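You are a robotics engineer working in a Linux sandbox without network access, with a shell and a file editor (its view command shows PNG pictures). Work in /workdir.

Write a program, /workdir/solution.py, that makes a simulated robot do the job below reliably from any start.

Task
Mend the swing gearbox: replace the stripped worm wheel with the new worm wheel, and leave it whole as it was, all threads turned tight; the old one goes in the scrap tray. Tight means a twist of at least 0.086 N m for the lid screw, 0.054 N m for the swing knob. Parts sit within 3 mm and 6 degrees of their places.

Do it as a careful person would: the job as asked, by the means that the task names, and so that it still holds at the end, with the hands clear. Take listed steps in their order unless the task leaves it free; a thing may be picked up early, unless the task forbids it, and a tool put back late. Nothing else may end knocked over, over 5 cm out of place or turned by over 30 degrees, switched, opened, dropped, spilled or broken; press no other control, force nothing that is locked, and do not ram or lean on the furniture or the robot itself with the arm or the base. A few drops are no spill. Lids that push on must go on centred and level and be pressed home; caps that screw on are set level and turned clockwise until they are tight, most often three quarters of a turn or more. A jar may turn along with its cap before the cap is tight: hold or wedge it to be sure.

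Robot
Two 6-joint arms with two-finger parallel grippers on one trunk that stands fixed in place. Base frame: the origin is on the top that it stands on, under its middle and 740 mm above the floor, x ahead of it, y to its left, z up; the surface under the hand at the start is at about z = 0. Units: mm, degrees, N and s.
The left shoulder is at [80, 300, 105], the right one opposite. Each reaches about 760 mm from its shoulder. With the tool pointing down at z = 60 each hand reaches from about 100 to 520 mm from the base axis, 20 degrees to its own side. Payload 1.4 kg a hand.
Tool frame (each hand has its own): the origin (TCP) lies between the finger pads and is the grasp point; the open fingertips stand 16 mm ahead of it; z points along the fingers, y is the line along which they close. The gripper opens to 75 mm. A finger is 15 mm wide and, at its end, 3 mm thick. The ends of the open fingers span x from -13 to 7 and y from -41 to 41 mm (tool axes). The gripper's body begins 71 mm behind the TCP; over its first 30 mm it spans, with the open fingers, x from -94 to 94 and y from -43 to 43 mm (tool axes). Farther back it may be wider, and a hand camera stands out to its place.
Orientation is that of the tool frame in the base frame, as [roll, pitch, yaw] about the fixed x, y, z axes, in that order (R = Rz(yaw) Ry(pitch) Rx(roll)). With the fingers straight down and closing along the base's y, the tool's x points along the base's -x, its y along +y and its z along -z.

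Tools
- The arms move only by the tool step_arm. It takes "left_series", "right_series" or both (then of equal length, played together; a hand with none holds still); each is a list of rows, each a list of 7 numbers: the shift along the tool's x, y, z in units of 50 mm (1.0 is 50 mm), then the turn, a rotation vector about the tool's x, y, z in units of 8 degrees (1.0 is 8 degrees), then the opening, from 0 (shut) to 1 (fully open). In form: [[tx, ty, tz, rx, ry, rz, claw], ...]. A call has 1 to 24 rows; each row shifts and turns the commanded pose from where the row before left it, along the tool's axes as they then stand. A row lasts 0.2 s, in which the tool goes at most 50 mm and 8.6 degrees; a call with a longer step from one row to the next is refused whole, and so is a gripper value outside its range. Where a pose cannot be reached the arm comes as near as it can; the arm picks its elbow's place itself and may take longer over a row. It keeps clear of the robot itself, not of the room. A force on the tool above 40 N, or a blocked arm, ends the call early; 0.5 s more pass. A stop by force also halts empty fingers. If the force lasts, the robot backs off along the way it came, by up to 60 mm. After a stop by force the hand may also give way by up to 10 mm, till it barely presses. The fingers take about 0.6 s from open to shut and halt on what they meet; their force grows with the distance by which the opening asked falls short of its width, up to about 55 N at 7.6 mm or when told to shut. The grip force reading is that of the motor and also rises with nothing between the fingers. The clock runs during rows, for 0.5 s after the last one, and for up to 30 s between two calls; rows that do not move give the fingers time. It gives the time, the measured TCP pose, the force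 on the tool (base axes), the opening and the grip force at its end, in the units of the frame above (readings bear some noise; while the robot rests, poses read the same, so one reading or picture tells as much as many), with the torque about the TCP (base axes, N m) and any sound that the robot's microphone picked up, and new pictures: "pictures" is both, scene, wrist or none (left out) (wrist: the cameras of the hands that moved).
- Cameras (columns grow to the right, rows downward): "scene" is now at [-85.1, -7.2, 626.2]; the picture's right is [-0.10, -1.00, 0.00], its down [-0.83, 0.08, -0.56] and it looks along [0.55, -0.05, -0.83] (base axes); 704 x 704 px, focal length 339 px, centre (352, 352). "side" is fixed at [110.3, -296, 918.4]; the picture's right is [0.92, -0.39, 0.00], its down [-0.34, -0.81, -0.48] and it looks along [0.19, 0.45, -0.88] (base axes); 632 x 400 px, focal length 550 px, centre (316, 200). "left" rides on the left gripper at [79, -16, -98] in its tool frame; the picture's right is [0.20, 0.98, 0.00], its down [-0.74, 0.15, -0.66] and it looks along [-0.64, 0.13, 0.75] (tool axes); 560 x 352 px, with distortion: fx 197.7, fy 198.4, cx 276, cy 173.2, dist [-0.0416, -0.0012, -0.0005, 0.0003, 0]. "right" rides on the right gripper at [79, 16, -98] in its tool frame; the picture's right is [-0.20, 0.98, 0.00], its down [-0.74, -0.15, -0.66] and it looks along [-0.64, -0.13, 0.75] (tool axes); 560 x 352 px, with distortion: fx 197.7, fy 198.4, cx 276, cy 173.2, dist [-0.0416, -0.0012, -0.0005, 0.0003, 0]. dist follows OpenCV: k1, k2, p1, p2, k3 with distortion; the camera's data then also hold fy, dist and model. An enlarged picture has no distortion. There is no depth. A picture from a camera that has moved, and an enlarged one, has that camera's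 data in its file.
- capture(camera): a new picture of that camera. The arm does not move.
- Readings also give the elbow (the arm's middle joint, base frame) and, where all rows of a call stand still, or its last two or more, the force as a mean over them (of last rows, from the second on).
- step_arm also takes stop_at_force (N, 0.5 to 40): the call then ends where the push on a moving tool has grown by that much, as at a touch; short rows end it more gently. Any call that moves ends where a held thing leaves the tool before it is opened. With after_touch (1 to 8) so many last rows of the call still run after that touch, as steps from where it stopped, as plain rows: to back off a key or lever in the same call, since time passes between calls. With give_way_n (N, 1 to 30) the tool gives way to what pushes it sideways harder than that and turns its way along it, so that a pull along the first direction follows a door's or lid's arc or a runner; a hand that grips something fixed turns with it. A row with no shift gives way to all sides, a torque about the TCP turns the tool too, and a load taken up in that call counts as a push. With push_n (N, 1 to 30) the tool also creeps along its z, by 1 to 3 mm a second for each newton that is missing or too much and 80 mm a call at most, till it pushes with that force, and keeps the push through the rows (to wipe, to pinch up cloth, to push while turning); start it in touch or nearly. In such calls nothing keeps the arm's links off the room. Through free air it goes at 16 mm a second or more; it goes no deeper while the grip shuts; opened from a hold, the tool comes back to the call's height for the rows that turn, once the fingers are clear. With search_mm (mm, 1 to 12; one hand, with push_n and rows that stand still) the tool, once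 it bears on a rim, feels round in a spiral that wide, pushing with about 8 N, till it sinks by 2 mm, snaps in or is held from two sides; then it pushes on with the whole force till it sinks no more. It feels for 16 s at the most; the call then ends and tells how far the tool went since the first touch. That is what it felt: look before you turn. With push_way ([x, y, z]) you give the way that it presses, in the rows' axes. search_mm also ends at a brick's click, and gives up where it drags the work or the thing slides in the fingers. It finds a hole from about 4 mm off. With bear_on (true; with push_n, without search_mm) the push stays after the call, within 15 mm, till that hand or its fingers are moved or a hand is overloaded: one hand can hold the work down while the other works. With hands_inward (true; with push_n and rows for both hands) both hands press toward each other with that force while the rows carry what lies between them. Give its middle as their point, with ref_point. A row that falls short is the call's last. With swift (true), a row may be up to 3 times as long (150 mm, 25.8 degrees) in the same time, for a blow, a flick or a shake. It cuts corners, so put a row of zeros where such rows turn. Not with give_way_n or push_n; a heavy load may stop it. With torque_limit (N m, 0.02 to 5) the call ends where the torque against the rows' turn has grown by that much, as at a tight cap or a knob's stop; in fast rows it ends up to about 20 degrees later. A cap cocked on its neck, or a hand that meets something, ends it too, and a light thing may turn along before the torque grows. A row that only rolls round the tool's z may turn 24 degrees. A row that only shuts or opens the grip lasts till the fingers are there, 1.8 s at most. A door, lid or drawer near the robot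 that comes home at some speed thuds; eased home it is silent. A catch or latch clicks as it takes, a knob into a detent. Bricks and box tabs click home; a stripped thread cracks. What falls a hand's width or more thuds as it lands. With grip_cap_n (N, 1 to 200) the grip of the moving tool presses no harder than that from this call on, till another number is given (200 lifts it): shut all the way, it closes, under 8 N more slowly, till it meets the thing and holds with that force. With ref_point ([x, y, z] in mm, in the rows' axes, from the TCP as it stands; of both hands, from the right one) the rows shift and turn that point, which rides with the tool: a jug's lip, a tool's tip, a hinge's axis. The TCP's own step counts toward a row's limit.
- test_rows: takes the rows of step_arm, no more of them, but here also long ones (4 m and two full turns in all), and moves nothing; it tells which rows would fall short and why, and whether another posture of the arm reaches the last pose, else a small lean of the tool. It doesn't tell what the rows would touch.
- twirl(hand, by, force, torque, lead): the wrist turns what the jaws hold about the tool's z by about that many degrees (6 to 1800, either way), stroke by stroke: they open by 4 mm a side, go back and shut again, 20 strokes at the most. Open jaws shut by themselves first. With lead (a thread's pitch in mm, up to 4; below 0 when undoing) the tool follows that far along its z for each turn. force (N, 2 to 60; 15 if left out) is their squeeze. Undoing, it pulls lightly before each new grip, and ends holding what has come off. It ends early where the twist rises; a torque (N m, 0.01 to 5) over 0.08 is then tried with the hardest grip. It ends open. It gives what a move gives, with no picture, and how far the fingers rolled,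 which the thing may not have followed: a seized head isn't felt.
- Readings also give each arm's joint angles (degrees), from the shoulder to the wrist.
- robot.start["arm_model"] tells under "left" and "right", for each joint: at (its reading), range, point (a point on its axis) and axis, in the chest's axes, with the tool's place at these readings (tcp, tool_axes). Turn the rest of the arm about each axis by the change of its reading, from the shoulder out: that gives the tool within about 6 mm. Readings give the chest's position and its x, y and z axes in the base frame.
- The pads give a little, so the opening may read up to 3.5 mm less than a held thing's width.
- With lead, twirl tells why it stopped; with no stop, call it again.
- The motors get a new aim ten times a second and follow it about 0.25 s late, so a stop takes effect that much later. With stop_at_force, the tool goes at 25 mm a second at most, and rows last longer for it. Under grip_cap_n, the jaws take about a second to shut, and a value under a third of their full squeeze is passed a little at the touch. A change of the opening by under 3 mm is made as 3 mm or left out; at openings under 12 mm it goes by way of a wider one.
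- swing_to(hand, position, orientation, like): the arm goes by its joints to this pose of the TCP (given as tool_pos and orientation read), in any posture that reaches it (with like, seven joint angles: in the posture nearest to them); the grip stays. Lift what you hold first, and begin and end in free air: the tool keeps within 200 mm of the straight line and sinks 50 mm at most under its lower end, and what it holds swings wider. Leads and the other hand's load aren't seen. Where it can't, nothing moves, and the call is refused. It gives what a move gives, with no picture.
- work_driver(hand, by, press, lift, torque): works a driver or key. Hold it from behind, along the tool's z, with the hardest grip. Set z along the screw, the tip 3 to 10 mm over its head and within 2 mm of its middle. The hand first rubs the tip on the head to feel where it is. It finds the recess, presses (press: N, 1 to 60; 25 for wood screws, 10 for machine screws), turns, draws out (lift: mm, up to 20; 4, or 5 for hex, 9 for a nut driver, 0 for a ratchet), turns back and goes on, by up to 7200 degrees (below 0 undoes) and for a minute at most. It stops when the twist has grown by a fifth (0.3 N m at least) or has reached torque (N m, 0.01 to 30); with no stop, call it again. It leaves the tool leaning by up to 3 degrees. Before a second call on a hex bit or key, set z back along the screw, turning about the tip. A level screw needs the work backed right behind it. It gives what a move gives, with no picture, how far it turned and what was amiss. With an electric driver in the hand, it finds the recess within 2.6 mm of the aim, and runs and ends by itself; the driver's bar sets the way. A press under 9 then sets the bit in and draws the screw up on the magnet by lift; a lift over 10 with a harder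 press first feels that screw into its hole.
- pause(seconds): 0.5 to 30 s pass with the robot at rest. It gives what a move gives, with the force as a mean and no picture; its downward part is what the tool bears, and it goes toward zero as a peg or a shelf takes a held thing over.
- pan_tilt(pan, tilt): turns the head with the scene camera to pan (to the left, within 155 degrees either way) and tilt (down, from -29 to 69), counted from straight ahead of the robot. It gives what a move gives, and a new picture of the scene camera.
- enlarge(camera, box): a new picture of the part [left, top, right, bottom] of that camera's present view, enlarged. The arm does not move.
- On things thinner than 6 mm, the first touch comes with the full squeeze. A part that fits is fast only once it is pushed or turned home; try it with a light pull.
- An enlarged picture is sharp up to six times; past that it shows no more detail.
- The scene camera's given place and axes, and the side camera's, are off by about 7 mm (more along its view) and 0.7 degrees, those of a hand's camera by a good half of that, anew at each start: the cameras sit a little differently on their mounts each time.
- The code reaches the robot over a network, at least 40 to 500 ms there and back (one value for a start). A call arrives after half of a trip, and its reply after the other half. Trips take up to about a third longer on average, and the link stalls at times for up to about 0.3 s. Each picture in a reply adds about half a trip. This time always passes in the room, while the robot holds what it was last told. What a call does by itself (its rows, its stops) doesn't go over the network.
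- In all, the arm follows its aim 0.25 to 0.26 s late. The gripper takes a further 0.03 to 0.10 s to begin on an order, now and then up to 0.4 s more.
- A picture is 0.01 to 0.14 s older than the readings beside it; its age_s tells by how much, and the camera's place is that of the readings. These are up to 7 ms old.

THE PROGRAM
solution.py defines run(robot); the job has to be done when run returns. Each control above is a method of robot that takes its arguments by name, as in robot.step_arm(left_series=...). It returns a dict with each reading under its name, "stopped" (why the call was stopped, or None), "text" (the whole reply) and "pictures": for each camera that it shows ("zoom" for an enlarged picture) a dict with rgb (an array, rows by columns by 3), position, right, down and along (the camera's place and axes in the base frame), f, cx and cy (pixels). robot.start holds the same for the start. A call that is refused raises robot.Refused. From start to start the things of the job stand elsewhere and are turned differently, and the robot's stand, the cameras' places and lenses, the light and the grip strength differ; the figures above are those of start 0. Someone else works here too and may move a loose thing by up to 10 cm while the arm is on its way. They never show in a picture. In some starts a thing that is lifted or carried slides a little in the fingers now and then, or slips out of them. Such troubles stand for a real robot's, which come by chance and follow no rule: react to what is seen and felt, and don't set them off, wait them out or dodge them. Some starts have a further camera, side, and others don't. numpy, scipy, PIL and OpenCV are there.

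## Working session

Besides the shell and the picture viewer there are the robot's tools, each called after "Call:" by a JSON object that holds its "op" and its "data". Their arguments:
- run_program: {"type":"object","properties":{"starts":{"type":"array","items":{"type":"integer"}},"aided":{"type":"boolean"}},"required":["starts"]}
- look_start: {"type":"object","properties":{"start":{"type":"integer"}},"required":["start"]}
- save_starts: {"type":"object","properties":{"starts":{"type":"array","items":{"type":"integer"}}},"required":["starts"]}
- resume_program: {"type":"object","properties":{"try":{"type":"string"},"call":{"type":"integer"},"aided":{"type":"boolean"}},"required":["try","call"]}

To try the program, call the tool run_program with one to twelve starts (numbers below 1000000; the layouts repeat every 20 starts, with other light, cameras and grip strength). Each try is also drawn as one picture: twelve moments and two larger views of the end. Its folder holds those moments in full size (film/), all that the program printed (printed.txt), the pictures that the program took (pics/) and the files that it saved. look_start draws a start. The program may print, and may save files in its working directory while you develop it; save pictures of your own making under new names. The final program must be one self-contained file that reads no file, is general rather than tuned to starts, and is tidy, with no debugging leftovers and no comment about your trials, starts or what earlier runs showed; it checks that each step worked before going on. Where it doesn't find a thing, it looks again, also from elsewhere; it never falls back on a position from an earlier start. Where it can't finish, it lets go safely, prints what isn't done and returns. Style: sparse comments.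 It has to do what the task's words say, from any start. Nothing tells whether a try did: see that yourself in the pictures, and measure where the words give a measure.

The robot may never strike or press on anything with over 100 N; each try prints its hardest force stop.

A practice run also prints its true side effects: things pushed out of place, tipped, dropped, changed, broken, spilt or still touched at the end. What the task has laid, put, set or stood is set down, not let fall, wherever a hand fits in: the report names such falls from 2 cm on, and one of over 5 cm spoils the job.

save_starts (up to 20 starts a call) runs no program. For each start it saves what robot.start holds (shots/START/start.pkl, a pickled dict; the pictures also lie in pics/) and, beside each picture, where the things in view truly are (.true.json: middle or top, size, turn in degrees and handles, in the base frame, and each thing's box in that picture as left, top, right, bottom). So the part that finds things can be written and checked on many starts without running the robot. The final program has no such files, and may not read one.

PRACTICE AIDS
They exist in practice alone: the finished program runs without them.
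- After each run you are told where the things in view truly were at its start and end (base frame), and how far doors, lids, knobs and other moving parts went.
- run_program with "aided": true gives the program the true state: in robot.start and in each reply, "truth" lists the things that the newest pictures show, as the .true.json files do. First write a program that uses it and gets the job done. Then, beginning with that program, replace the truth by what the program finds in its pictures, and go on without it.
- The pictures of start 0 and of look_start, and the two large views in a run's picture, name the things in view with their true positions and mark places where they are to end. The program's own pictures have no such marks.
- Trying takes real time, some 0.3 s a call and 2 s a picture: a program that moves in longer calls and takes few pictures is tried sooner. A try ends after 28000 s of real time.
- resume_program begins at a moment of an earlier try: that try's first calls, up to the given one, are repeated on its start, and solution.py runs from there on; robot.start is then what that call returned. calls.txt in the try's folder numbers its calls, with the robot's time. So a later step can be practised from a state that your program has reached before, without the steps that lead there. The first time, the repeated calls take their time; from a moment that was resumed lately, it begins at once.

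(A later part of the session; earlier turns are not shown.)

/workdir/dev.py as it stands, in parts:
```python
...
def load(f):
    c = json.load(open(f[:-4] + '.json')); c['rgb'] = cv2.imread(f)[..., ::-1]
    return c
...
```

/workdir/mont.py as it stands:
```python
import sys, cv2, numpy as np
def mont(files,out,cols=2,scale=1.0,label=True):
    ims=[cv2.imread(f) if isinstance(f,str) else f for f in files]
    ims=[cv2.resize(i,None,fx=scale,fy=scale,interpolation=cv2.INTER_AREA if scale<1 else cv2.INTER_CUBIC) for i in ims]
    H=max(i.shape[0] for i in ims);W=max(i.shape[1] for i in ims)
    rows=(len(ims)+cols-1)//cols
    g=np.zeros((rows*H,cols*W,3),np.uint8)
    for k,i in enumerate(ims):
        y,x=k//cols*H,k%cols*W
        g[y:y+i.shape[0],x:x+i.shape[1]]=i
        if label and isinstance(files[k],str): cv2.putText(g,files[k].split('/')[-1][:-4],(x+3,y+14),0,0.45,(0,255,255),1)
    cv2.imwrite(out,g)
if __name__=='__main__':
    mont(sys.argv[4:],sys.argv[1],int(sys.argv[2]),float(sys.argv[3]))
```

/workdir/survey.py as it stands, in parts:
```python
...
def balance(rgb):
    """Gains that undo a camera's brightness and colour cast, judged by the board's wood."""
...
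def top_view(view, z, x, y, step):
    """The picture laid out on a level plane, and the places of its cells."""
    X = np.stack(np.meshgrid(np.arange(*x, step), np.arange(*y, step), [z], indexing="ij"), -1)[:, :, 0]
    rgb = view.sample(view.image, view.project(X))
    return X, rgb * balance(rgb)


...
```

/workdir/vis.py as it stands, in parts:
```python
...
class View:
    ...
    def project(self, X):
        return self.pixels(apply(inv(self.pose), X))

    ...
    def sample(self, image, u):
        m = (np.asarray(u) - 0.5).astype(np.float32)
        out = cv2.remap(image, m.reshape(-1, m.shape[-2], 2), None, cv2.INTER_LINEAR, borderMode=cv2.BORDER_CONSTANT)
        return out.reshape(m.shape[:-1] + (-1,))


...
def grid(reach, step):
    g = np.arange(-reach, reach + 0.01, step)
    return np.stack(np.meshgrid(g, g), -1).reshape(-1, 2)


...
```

Call:
{"op": "run_program", "data": {"starts": [0,1,5,7,9,12,13,15,16,17,18,19], "aided": true}}

```text
start 0: the program ran to its end; ended at 723 s after 419 calls; force stops 0; side effects: none; picture: runs/043_start0/film.png
truly, at the start (base frame, mm): new worm wheel middle [198.0, -11.0, 23.0], turned 170.0 degrees; gearbox lid middle [270.0, 5.0, 43.0], turned -90.0 degrees; lid screw middle [270.0, -33.0, 55.0], turned -90.0 degrees; swing knob middle [267.0, 29.0, 69.0], turned -90.0 degrees; scrap top [373.0, 68.0, 16.0], turned 143.0 degrees; scrap tray middle [373.0, 68.0, 23.0], turned 143.0 degrees; gearbox housing middle [270.0, 12.0, 40.0], turned -90.0 degrees; gearbox board middle [315.0, 5.0, 13.0], turned -90.0 degrees; gearbox leaflet middle [595.0, 5.0, 133.0], turned -90.0 degrees
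truly, at the end (base frame, mm): crank gear middle [267.0, 4.0, 27.0], turned -90.0 degrees; new worm wheel middle [198.0, -12.0, 23.0], turned 171.0 degrees; gearbox lid middle [309.0, -84.0, 35.0], turned -94.0 degrees; lid screw middle [306.0, -129.0, 40.0], turned -68.0 degrees; swing knob middle [261.0, -186.0, 25.0], turned 148.0 degrees; stripped worm wheel middle [292.0, 41.0, 46.0], turned -92.0 degrees; scrap top [373.0, 68.0, 16.0], turned 143.0 degrees; scrap tray middle [373.0, 68.0, 23.0], turned 143.0 degrees; gearbox housing middle [270.0, 12.0, 40.0], turned -90.0 degrees; gearbox board middle [315.0, 5.0, 13.0], turned -90.0 degrees

start 1: the program ran to its end; ended at 695 s after 416 calls; force stops 0; side effects: gb worn was dropped, not set down; picture: runs/043_start1/film.png
truly, at the start (base frame, mm): new worm wheel middle [303.0, 138.0, 23.0], turned -99.0 degrees; gearbox lid middle [270.0, -95.0, 43.0], turned -90.0 degrees; lid screw middle [270.0, -133.0, 55.0], turned -90.0 degrees; swing knob middle [267.0, -71.0, 69.0], turned -90.0 degrees; scrap top [373.0, -34.0, 16.0], turned -31.0 degrees; gearbox board middle [315.0, -95.0, 13.0], turned -90.0 degrees; gearbox housing middle [270.0, -88.0, 40.0], turned -90.0 degrees; gearbox leaflet middle [595.0, -95.0, 133.0], turned -90.0 degrees; scrap tray middle [373.0, -34.0, 23.0], turned -31.0 degrees
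truly, at the end (base frame, mm): crank gear middle [267.0, -95.0, 27.0], turned -92.0 degrees; new worm wheel middle [282.0, 46.0, 23.0], turned -99.0 degrees; gearbox lid middle [319.0, -145.0, 33.0], turned -126.0 degrees; lid screw middle [306.0, -182.0, 46.0], turned -126.0 degrees; swing knob middle [223.0, 12.0, 25.0], turned -168.0 degrees; stripped worm wheel middle [379.0, -98.0, 25.0], turned 134.0 degrees; scrap top [373.0, -34.0, 16.0], turned -32.0 degrees; gearbox housing middle [270.0, -88.0, 40.0], turned -90.0 degrees; gearbox board middle [315.0, -95.0, 13.0], turned -90.0 degrees; scrap tray middle [373.0, -34.0, 23.0], turned -32.0 degrees

start 5: the program ran to its end; ended at 764 s after 403 calls; force stops 0; side effects: none; picture: runs/043_start5/film.png
truly, at the start (base frame, mm): new worm wheel middle [186.0, 71.0, 18.0], turned -29.0 degrees; gearbox lid middle [270.0, 5.0, 43.0], turned -90.0 degrees; lid screw middle [270.0, -33.0, 55.0], turned -90.0 degrees; swing knob middle [267.0, 29.0, 69.0], turned -90.0 degrees; scrap top [375.0, 175.0, 16.0], turned -90.0 degrees; scrap tray middle [375.0, 175.0, 23.0], turned -90.0 degrees; gearbox housing middle [270.0, 12.0, 40.0], turned -90.0 degrees; gearbox board middle [315.0, 5.0, 13.0], turned -90.0 degrees; gearbox leaflet middle [595.0, 5.0, 133.0], turned -90.0 degrees
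truly, at the end (base frame, mm): crank gear middle [267.0, 5.0, 28.0], turned -91.0 degrees; new worm wheel middle [185.0, 71.0, 18.0], turned -28.0 degrees; gearbox lid middle [328.0, -110.0, 22.0], turned -90.0 degrees; lid screw middle [329.0, -148.0, 35.0], turned -91.0 degrees; swing knob middle [262.0, -15.0, 36.0], turned 157.0 degrees; stripped worm wheel middle [357.0, 149.0, 28.0], turned -140.0 degrees; scrap top [375.0, 175.0, 16.0], turned -90.0 degrees; scrap tray middle [375.0, 175.0, 23.0], turned -90.0 degrees; gearbox housing middle [270.0, 12.0, 40.0], turned -90.0 degrees; gearbox board middle [315.0, 5.0, 13.0], turned -90.0 degrees

start 7: the program ran to its end; ended at 717 s after 407 calls; force stops 0; side effects: none; picture: runs/043_start7/film.png
truly, at the start (base frame, mm): new worm wheel middle [192.0, 71.0, 23.0], turned -81.0 degrees; gearbox lid middle [220.0, -95.0, 43.0], turned -90.0 degrees; lid screw middle [220.0, -133.0, 55.0], turned -90.0 degrees; swing knob middle [217.0, -71.0, 69.0], turned -90.0 degrees; scrap top [325.0, -19.0, 16.0], turned -46.0 degrees; gearbox leaflet middle [545.0, -95.0, 133.0], turned -90.0 degrees; gearbox board middle [265.0, -95.0, 13.0], turned -90.0 degrees; gearbox housing middle [220.0, -88.0, 40.0], turned -90.0 degrees; scrap tray middle [325.0, -19.0, 23.0], turned -46.0 degrees
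truly, at the end (base frame, mm): crank gear middle [217.0, -96.0, 27.0], turned -91.0 degrees; new worm wheel middle [198.0, 49.0, 23.0], turned -81.0 degrees; gearbox lid middle [299.0, -167.0, 22.0], turned -128.0 degrees; lid screw middle [275.0, -196.0, 35.0], turned -129.0 degrees; swing knob middle [222.0, 24.0, 25.0], turned 173.0 degrees; stripped worm wheel middle [318.0, -15.0, 29.0], turned -22.0 degrees; scrap top [325.0, -19.0, 16.0], turned -46.0 degrees; gearbox housing middle [220.0, -88.0, 40.0], turned -90.0 degrees; gearbox board middle [265.0, -95.0, 13.0], turned -90.0 degrees; scrap tray middle [325.0, -19.0, 23.0], turned -46.0 degrees; gearbox leaflet middle [545.0, -95.0, 133.0], turned -90.0 degrees

start 9: the program ran to its end; ended at 719 s after 405 calls; force stops 0; side effects: none; picture: runs/043_start9/film.png
truly, at the start (base frame, mm): new worm wheel middle [223.0, -33.0, 23.0], turned -128.0 degrees; gearbox lid middle [270.0, -145.0, 43.0], turned -90.0 degrees; lid screw middle [270.0, -183.0, 55.0], turned -90.0 degrees; swing knob middle [267.0, -121.0, 69.0], turned -90.0 degrees; scrap top [371.0, 1.0, 16.0], turned 70.0 degrees; gearbox board middle [315.0, -145.0, 13.0], turned -90.0 degrees; gearbox housing middle [270.0, -138.0, 40.0], turned -90.0 degrees; gearbox leaflet middle [595.0, -145.0, 133.0], turned -90.0 degrees; scrap tray middle [371.0, 1.0, 23.0], turned 70.0 degrees
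truly, at the end (base frame, mm): crank gear middle [268.0, -146.0, 27.0], turned -92.0 degrees; new worm wheel middle [250.0, 25.0, 23.0], turned 163.0 degrees; gearbox lid middle [334.0, -223.0, 22.0], turned -141.0 degrees; lid screw middle [304.0, -247.0, 35.0], turned -124.0 degrees; swing knob middle [307.0, -123.0, 36.0], turned 166.0 degrees; stripped worm wheel middle [309.0, -63.0, 25.0], turned 115.0 degrees; scrap top [372.0, 3.0, 16.0], turned 69.0 degrees; gearbox housing middle [270.0, -138.0, 40.0], turned -90.0 degrees; gearbox board middle [315.0, -145.0, 13.0], turned -90.0 degrees; scrap tray middle [372.0, 3.0, 23.0], turned 69.0 degrees; gearbox leaflet middle [595.0, -145.0, 133.0], turned -90.0 degrees

start 12: the program ran to its end; ended at 696 s after 418 calls; force stops 0; side effects: none; picture: runs/043_start12/film.png
truly, at the start (base frame, mm): new worm wheel middle [202.0, 88.0, 23.0], turned 139.0 degrees; gearbox lid middle [220.0, -95.0, 43.0], turned -90.0 degrees; lid screw middle [220.0, -133.0, 55.0], turned -90.0 degrees; swing knob middle [217.0, -71.0, 69.0], turned -90.0 degrees; scrap top [316.0, 56.0, 16.0], turned 167.0 degrees; gearbox leaflet middle [545.0, -78.0, 133.0], turned -89.0 degrees; gearbox board middle [265.0, -95.0, 13.0], turned -90.0 degrees; gearbox housing middle [220.0, -88.0, 40.0], turned -90.0 degrees; scrap tray middle [316.0, 56.0, 23.0], turned 167.0 degrees
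truly, at the end (base frame, mm): crank gear middle [217.0, -95.0, 27.0], turned -91.0 degrees; new worm wheel middle [201.0, 87.0, 23.0], turned 139.0 degrees; gearbox lid middle [339.0, -150.0, 22.0], turned -92.0 degrees; lid screw middle [337.0, -188.0, 35.0], turned -92.0 degrees; swing knob middle [309.0, -51.0, 25.0], turned 168.0 degrees; stripped worm wheel middle [222.0, -56.0, 43.0], turned -52.0 degrees; scrap top [316.0, 56.0, 16.0], turned 167.0 degrees; gearbox housing middle [220.0, -88.0, 40.0], turned -90.0 degrees; gearbox board middle [265.0, -95.0, 13.0], turned -90.0 degrees; scrap tray middle [316.0, 56.0, 23.0], turned 167.0 degrees; gearbox leaflet middle [545.0, -78.0, 133.0], turned -89.0 degrees

start 13: the program ran to its end; ended at 682 s after 430 calls; force stops 0; side effects: none; picture: runs/043_start13/film.png
truly, at the start (base frame, mm): new worm wheel middle [229.0, 131.0, 23.0], turned -104.0 degrees; gearbox lid middle [270.0, -95.0, 43.0], turned -90.0 degrees; lid screw middle [270.0, -133.0, 55.0], turned -90.0 degrees; swing knob middle [267.0, -71.0, 69.0], turned -90.0 degrees; scrap top [375.0, 75.0, 16.0], turned -90.0 degrees; scrap tray middle [375.0, 75.0, 23.0], turned -90.0 degrees; gearbox board middle [315.0, -95.0, 13.0], turned -90.0 degrees; gearbox housing middle [270.0, -88.0, 40.0], turned -90.0 degrees; gearbox leaflet middle [595.0, -95.0, 133.0], turned -90.0 degrees
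truly, at the end (base frame, mm): crank gear middle [267.0, -96.0, 27.0], turned -90.0 degrees; new worm wheel middle [228.0, 131.0, 23.0], turned -104.0 degrees; gearbox lid middle [367.0, -190.0, 22.0], turned -131.0 degrees; lid screw middle [343.0, -218.0, 35.0], turned -140.0 degrees; swing knob middle [262.0, -17.0, 23.0], turned -160.0 degrees; stripped worm wheel middle [323.0, 2.0, 23.0], turned -89.0 degrees; scrap top [375.0, 75.0, 16.0], turned -90.0 degrees; gearbox housing middle [271.0, -89.0, 40.0], turned -90.0 degrees; gearbox board middle [315.0, -95.0, 13.0], turned -90.0 degrees; scrap tray middle [375.0, 75.0, 23.0], turned -90.0 degrees

start 15: the program ran to its end; ended at 696 s after 416 calls; force stops 0; side effects: none; picture: runs/043_start15/film.png
truly, at the start (base frame, mm): new worm wheel middle [237.0, 103.0, 23.0], turned -91.0 degrees; gearbox lid middle [270.0, -95.0, 43.0], turned -90.0 degrees; lid screw middle [270.0, -133.0, 55.0], turned -90.0 degrees; swing knob middle [267.0, -71.0, 69.0], turned -90.0 degrees; scrap top [373.0, -83.0, 16.0], turned -97.0 degrees; scrap tray middle [373.0, -83.0, 23.0], turned -97.0 degrees; gearbox board middle [315.0, -95.0, 13.0], turned -90.0 degrees; gearbox housing middle [270.0, -88.0, 40.0], turned -90.0 degrees; gearbox leaflet middle [595.0, -95.0, 133.0], turned -90.0 degrees
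truly, at the end (base frame, mm): crank gear middle [266.0, -95.0, 27.0], turned -90.0 degrees; new worm wheel middle [238.0, 104.0, 23.0], turned -91.0 degrees; gearbox lid middle [315.0, -189.0, 33.0], turned -101.0 degrees; lid screw middle [318.0, -229.0, 46.0], turned -108.0 degrees; swing knob middle [241.0, -22.0, 25.0], turned -168.0 degrees; stripped worm wheel middle [325.0, -61.0, 24.0], turned -81.0 degrees; scrap top [374.0, -83.0, 16.0], turned -97.0 degrees; gearbox housing middle [269.0, -88.0, 40.0], turned -90.0 degrees; gearbox board middle [315.0, -95.0, 13.0], turned -90.0 degrees; scrap tray middle [374.0, -83.0, 23.0], turned -97.0 degrees

start 16: the program ran to its end; ended at 892 s after 429 calls; force stops 0; side effects: none; picture: runs/043_start16/film.png
truly, at the start (base frame, mm): new worm wheel middle [303.0, -11.0, 23.0], turned 95.0 degrees; gearbox lid middle [220.0, -45.0, 43.0], turned -90.0 degrees; lid screw middle [220.0, -83.0, 55.0], turned -90.0 degrees; swing knob middle [217.0, -21.0, 69.0], turned -90.0 degrees; scrap top [325.0, 125.0, 16.0], turned -90.0 degrees; scrap tray middle [325.0, 125.0, 23.0], turned -90.0 degrees; gearbox leaflet middle [545.0, -45.0, 133.0], turned -90.0 degrees; gearbox board middle [265.0, -45.0, 13.0], turned -90.0 degrees; gearbox housing middle [220.0, -38.0, 40.0], turned -90.0 degrees
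truly, at the end (base frame, mm): crank gear middle [218.0, -46.0, 27.0], turned -90.0 degrees; new worm wheel middle [233.0, -15.0, 41.0], turned 96.0 degrees; gearbox lid middle [328.0, -119.0, 22.0], turned -105.0 degrees; lid screw middle [318.0, -155.0, 35.0], turned -101.0 degrees; swing knob middle [246.0, -129.0, 25.0], turned 108.0 degrees; stripped worm wheel middle [276.0, 63.0, 31.0], turned -50.0 degrees; scrap top [325.0, 125.0, 16.0], turned -90.0 degrees; scrap tray middle [325.0, 125.0, 23.0], turned -90.0 degrees; gearbox housing middle [220.0, -39.0, 40.0], turned -90.0 degrees; gearbox board middle [265.0, -45.0, 13.0], turned -90.0 degrees

start 17: the program ran to its end; ended at 681 s after 427 calls; force stops 0; side effects: none; picture: runs/043_start17/film.png
truly, at the start (base frame, mm): new worm wheel middle [252.0, -149.0, 23.0], turned 79.0 degrees; gearbox lid middle [220.0, -45.0, 43.0], turned -90.0 degrees; lid screw middle [220.0, -83.0, 55.0], turned -90.0 degrees; swing knob middle [217.0, -21.0, 69.0], turned -90.0 degrees; scrap top [322.0, 107.0, 16.0], turned 14.0 degrees; scrap tray middle [322.0, 107.0, 23.0], turned 14.0 degrees; gearbox leaflet middle [544.0, -38.0, 133.0], turned -87.0 degrees; gearbox board middle [265.0, -45.0, 13.0], turned -90.0 degrees; gearbox housing middle [220.0, -38.0, 40.0], turned -90.0 degrees
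truly, at the end (base frame, mm): crank gear middle [217.0, -46.0, 27.0], turned -90.0 degrees; new worm wheel middle [252.0, -149.0, 23.0], turned 79.0 degrees; gearbox lid middle [307.0, -66.0, 22.0], turned -74.0 degrees; lid screw middle [318.0, -102.0, 35.0], turned -127.0 degrees; swing knob middle [339.0, -269.0, 25.0], turned 126.0 degrees; stripped worm wheel middle [235.0, -4.0, 46.0], turned -88.0 degrees; scrap top [322.0, 107.0, 16.0], turned 14.0 degrees; scrap tray middle [322.0, 107.0, 23.0], turned 14.0 degrees; gearbox housing middle [220.0, -38.0, 40.0], turned -90.0 degrees; gearbox board middle [265.0, -45.0, 13.0], turned -90.0 degrees

start 18: the program ran to its end; ended at 671 s after 426 calls; force stops 0; side effects: none; picture: runs/043_start18/film.png
truly, at the start (base frame, mm): new worm wheel middle [214.0, 159.0, 23.0], turned 157.0 degrees; gearbox lid middle [270.0, 5.0, 43.0], turned -90.0 degrees; lid screw middle [270.0, -33.0, 55.0], turned -90.0 degrees; swing knob middle [267.0, 29.0, 69.0], turned -90.0 degrees; scrap top [375.0, 59.0, 16.0], turned -6.0 degrees; scrap tray middle [375.0, 59.0, 23.0], turned -6.0 degrees; gearbox board middle [315.0, 5.0, 13.0], turned -90.0 degrees; gearbox housing middle [270.0, 12.0, 40.0], turned -90.0 degrees; gearbox leaflet middle [595.0, 5.0, 133.0], turned -90.0 degrees
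truly, at the end (base frame, mm): crank gear middle [267.0, 5.0, 27.0], turned -92.0 degrees; new worm wheel middle [214.0, 159.0, 23.0], turned 157.0 degrees; gearbox lid middle [328.0, -130.0, 22.0], turned -91.0 degrees; lid screw middle [327.0, -168.0, 35.0], turned -92.0 degrees; swing knob middle [260.0, -18.0, 35.0], turned 155.0 degrees; stripped worm wheel middle [290.0, 46.0, 44.0], turned -93.0 degrees; scrap top [375.0, 59.0, 16.0], turned -6.0 degrees; scrap tray middle [375.0, 59.0, 23.0], turned -6.0 degrees; gearbox housing middle [270.0, 12.0, 40.0], turned -90.0 degrees; gearbox board middle [315.0, 5.0, 13.0], turned -90.0 degrees

start 19: the program ran to its end; ended at 707 s after 417 calls; force stops 0; side effects: none; picture: runs/043_start19/film.png
truly, at the start (base frame, mm): new worm wheel middle [210.0, 10.0, 23.0], turned -165.0 degrees; gearbox lid middle [270.0, -95.0, 43.0], turned -90.0 degrees; lid screw middle [270.0, -133.0, 55.0], turned -90.0 degrees; swing knob middle [267.0, -71.0, 69.0], turned -90.0 degrees; scrap top [372.0, 39.0, 16.0], turned -21.0 degrees; gearbox board middle [315.0, -95.0, 13.0], turned -90.0 degrees; gearbox housing middle [270.0, -88.0, 40.0], turned -90.0 degrees; scrap tray middle [372.0, 39.0, 23.0], turned -21.0 degrees; gearbox leaflet middle [595.0, -95.0, 133.0], turned -90.0 degrees
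truly, at the end (base frame, mm): crank gear middle [267.0, -96.0, 27.0], turned -91.0 degrees; new worm wheel middle [217.0, 16.0, 25.0], turned -146.0 degrees; gearbox lid middle [319.0, -146.0, 33.0], turned -128.0 degrees; lid screw middle [304.0, -183.0, 46.0], turned -125.0 degrees; swing knob middle [280.0, -237.0, 25.0], turned 136.0 degrees; stripped worm wheel middle [327.0, -13.0, 23.0], turned -90.0 degrees; scrap top [372.0, 39.0, 16.0], turned -21.0 degrees; gearbox housing middle [270.0, -88.0, 40.0], turned -90.0 degrees; gearbox board middle [315.0, -95.0, 13.0], turned -90.0 degrees; scrap tray middle [372.0, 39.0, 23.0], turned -21.0 degrees
```

```bash
cd /workdir; for s in 0 1 5 7 9 12 13 15 16 17 18 19; do echo "-- $s"; grep "LANDED\|TROUBLE\|>>\|FAILED" runs/043_start$s/log.txt | grep -v "heard\|left the tool" | cut -c1-150; done
```

```text
-- 0
337 LANDED stripped worm wheel [22. 36. 46.] -92.00 0 True from [  1.79   2.05 -62.03]
364 LANDED new worm wheel [-72. -17.  23.] 171.00 0 True from [  0.88  -1.64 -49.03]
392 LANDED swing knob [  -9. -191.   25.] 148.00 0 True from [ -0.25   0.12 -48.34]
418 LANDED lid [ 39. -89.  35.] -94.00 15 True from [ -3.48   2.44 -67.5 ] [  36. -134.   40.] 45
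-- 1
326 LANDED stripped worm wheel [109.  -3.  25.] 134.00 117 True from [ 96.06 -32.96 -82.5 ]
361 LANDED new worm wheel [ 12. 141.  23.] -99.00 0 True from [ -5.67  -1.59 -85.41]
389 LANDED swing knob [-47. 107.  25.] -168.00 0 True from [ -0.21  -1.33 -48.67]
415 LANDED lid [ 49. -50.  33.] -126.00 25 True from [  6.6   -0.31 -69.26] [ 36. -87.  46.] 55
-- 5
343 LANDED stripped worm wheel [ 87. 144.  28.] -140.00 117 True from [  1.82   4.39 -80.54]
349 TROUBLE new worm wheel the new worm wheel isn't where it was
376 LANDED swing knob [ -8. -20.  36.] 157.00 15 True from [ -4.67  -0.37 -73.93]
402 LANDED lid [  58. -115.   22.] -90.00 0 True from [  1.31   6.65 -78.82] [  59. -153.   35.] 0
-- 7
328 LANDED stripped worm wheel [98. 80. 29.] -22.00 117 True from [ 21.67  19.09 -78.73]
354 LANDED new worm wheel [-22. 144.  23.] -81.00 0 True from [  1.53   1.05 -85.64]
380 LANDED swing knob [  2. 119.  25.] 173.00 180 True from [  1.33  51.63 -85.24]
406 LANDED lid [ 79. -72.  22.] -128.00 0 True from [  0.3    4.79 -79.88] [  55. -101.   35.] 0
-- 9
326 LANDED stripped worm wheel [39. 82. 25.] 115.00 117 True from [  6.07  16.72 -82.15]
352 LANDED new worm wheel [-20. 170.  23.] 163.00 0 True from [  2.12 108.66 -84.16]
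378 LANDED swing knob [37. 22. 36.] 166.00 0 True from [ -0.07  -0.35 -72.61]
404 LANDED lid [ 64. -78.  22.] -141.00 0 True from [  1.62   2.45 -79.64] [  34. -102.   35.] 0
-- 12
335 LANDED stripped worm wheel [ 2. 39. 43.] -52.00 29 True from [-10.32  -5.36 -64.39]
362 LANDED new worm wheel [-19. 182.  23.] 139.00 0 True from [ -0.86  -1.47 -48.38]
390 LANDED swing knob [89. 44. 25.] 168.00 0 True from [  1.41   0.45 -49.23]
417 LANDED lid [119. -55.  22.] -92.00 0 True from [ -1.07   4.48 -45.13] [117. -93.  35.] 0
-- 13
348 LANDED stripped worm wheel [53. 97. 23.] -89.00 0 True from [  3.46   1.97 -85.22]
375 LANDED new worm wheel [-42. 226.  23.] -104.00 0 True from [ -0.82  -1.09 -48.3 ]
402 LANDED swing knob [-8. 78. 23.] -160.00 72 True from [  8.72  20.63 -85.99]
429 LANDED lid [ 97. -95.  22.] -131.00 0 True from [  3.93   4.24 -44.98] [  73. -123.   35.] 0
-- 15
326 LANDED stripped worm wheel [55. 34. 24.] -81.00 117 True from [ 16.83  15.49 -83.96]
362 LANDED new worm wheel [-32. 199.  23.] -91.00 0 True from [  0.42  -0.12 -50.36]
388 LANDED swing knob [-29.  73.  25.] -168.00 0 True from [  2.45  -2.13 -84.36]
415 LANDED lid [ 45. -94.  33.] -101.00 24 True from [ 18.14   1.22 -67.83] [  48. -134.   46.] 54
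-- 16
337 LANDED stripped worm wheel [ 56. 108.  31.] -50.00 54 True from [ 34.1   51.45 -76.82]
367 LANDED new worm wheel [13. 30. 41.] 96.00 35 True from [ -9.    2.9 -66.5]
394 LANDED swing knob [ 45. -95.  25.] 134.00 0 True from [ -1.11   1.89 -83.68]
428 LANDED lid [108. -74.  22.] -105.00 0 True from [ 12.77  -4.02 -78.46] [  98. -110.   35.] 0
-- 17
345 LANDED stripped worm wheel [15. 41. 46.] -88.00 0 True from [  3.2   -0.47 -61.58]
373 LANDED new worm wheel [  32. -104.   23.] 79.00 0 True from [  0.46   0.16 -48.97]
400 LANDED swing knob [  71. -200.   25.] 127.00 0 True from [  1.07   0.22 -48.51]
426 LANDED lid [ 87. -21.  22.] -74.00 0 True from [ 22.49   9.02 -80.84] [ 98. -57.  35.] 0
-- 18
345 LANDED stripped worm wheel [20. 41. 44.] -93.00 116 True from [-20.85   3.65 -63.54]
372 LANDED new worm wheel [-56. 154.  23.] 157.00 0 True from [ -0.23   0.13 -48.59]
399 LANDED swing knob [-10. -23.  35.] 155.00 30 True from [ -5.94  -1.62 -73.21]
425 LANDED lid [  58. -135.   22.] -91.00 0 True from [  0.03   7.58 -78.97] [  57. -173.   35.] 0
-- 19
337 LANDED stripped worm wheel [57. 82. 23.] -90.00 0 True from [  4.55   2.69 -86.41]
364 LANDED new worm wheel [-53. 111.  25.] -146.00 117 True from [-32.33  60.78 -83.05]
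390 LANDED swing knob [  10. -142.   25.] 136.00 0 True from [ -1.12   2.89 -82.85]
416 LANDED lid [ 49. -51.  33.] -128.00 25 True from [  2.6    1.64 -67.96] [ 34. -88.  46.] 55
```

```bash
cd /workdir && python3 - <<'E'
import glob,cv2,numpy as np
from mont import mont
ims=[]
for p in ('stripped','new','swing','lid'):
    for s in (0,1,5,7,9,12,13,15,16,17,18,19):
        f=f'runs/043_start{s}/drop_{p}.png'; im=cv2.imread(f)
        if im is None: im=np.zeros((704,704,3),np.uint8)
        im=im[200:504,200:504] if p!='lid' else im[60:644,60:644]
        im=cv2.resize(im,(200,200),interpolation=cv2.INTER_AREA); cv2.putText(im,str(s),(3,14),0,0.5,(0,255,255),1); ims.append(im)
mont(ims,'/tmp/m.png',6,1.0)
E
```

```text
[ WARN:0@0.150] global loadsave.cpp:275 findDecoder imread_('runs/043_start5/drop_new.png'): can't open/read file: check file path/integrity
```

View /tmp/m.png

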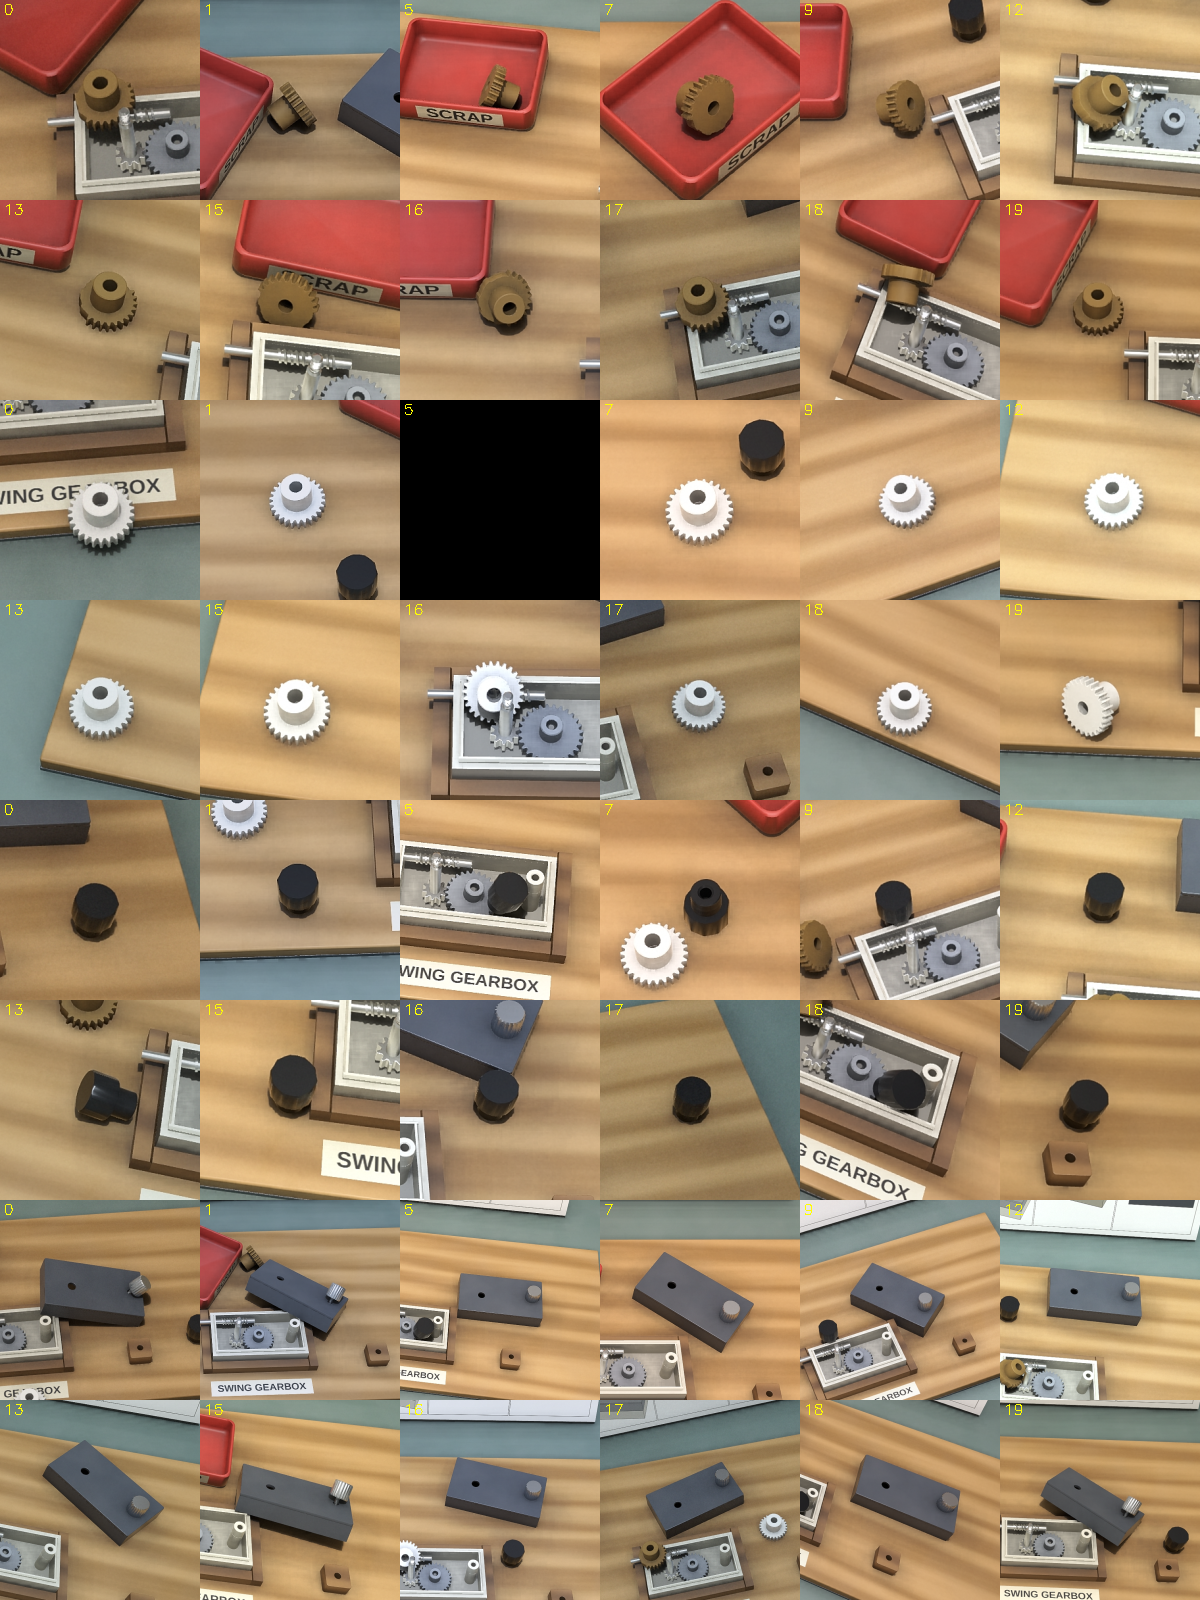

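```bash
cd /workdir && cat > drops.py <<'E'
from dev import *
from job import *
import glob
def fat(v):
    v.rgb=cv2.imdecode(v.rgb,1); v.image=v.rgb.astype(np.float32); v.level=cv2.GaussianBlur(v.image,(0,0),2.5)+12; return v
def drop(s,p):
    f=f'/workdir/runs/043_start{s}/drop_{p}.pkl'
    if not os.path.exists(f): return None
    d=pickle.load(open(f,'rb'))
    for k in ('ov','zoom','hand','wide'): fat(d[k])
    n='gearbox lid' if p=='lid' else d['part']; t=d['truth'][n]; d['p']=np.array(t['centre'])-d['G']; d['tilt']=t['tilt']; d['yaw']=t['yaw']
    return d
STARTS=(0,1,5,7,9,12,13,15,16,17,18,19)
E
cat > t23.py <<'E'
from drops import *
from mont import mont
ims=[]
for p,r in (('stripped',7),('new',7),('swing',6),('lid',16)):
    for k in ('zoom','hand'):
        C=[]
        for s in STARTS:
            d=drop(s,p)
            if d is None: continue
            v=d[k]; g=balance(top_view(d['ov' if k=='zoom' else 'hand'],12,(-70,160),(-240,240),3.0)[1]*0+d['ov' if k=='zoom' else 'hand'].sample(d['ov' if k=='zoom' else 'hand'].image,d['ov' if k=='zoom' else 'hand'].project(top_view(v,12,(-70,160),(-240,240),3.0)[0])))
            X=d['p']+np.column_stack([grid(r,0.5),np.zeros(len(grid(r,0.5)))])
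            c=v.sample(v.image,v.project(X)[None])[0]*g+1; C.append(c)
            if k=='hand':
                u=v.project(d['p']); M=np.float32([[2,0,100-2*u[0]],[0,2,100-2*u[1]]]); im=cv2.warpAffine(np.clip(v.image*g,0,255).astype(np.uint8)[...,::-1],M,(200,200),flags=cv2.INTER_CUBIC); ims.append(im)
        c=np.vstack(C); print(p,k,'r',np.percentile(c[:,0],[5,20,50,80,95]).round(),'g/r',np.percentile(c[:,1]/c[:,0],[5,20,50,80,95]),'b/r',np.percentile(c[:,2]/c[:,0],[5,20,50,80,95]))
mont(ims[:36],'/tmp/m.png',6,1.0)
E
python3 t23.py
```

```text
stripped zoom r [ 38.  82. 129. 156. 172.] g/r [0.68 0.74 0.77 0.79 0.8 ] b/r [0.32 0.42 0.45 0.49 0.52]
stripped hand r [ 40.  61.  89. 135. 177.] g/r [0.68 0.74 0.76 0.79 0.81] b/r [0.29 0.4  0.43 0.47 0.52]
new zoom r [ 81. 164. 230. 257. 268.] g/r [0.94 0.95 0.98 1.   1.02] b/r [0.86 0.89 0.96 0.99 1.03]
new hand r [ 43. 116. 161. 217. 253.] g/r [0.94 0.97 1.   1.01 1.02] b/r [0.85 0.91 0.97 1.   1.02]
swing zoom r [36. 40. 46. 49. 53.] g/r [0.78 0.89 0.99 1.01 1.03] b/r [0.55 0.78 1.   1.04 1.06]
swing hand r [22. 30. 37. 45. 52.] g/r [0.78 0.92 0.99 1.01 1.04] b/r [0.54 0.85 0.98 1.04 1.09]
lid zoom r [ 81.  92.  96.  99. 102.] g/r [1.02 1.03 1.04 1.05 1.06] b/r [1.09 1.1  1.12 1.14 1.15]
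lid hand r [41. 44. 49. 54. 70.] g/r [0.99 1.01 1.02 1.03 1.05] b/r [1.   1.02 1.04 1.07 1.1 ]
```

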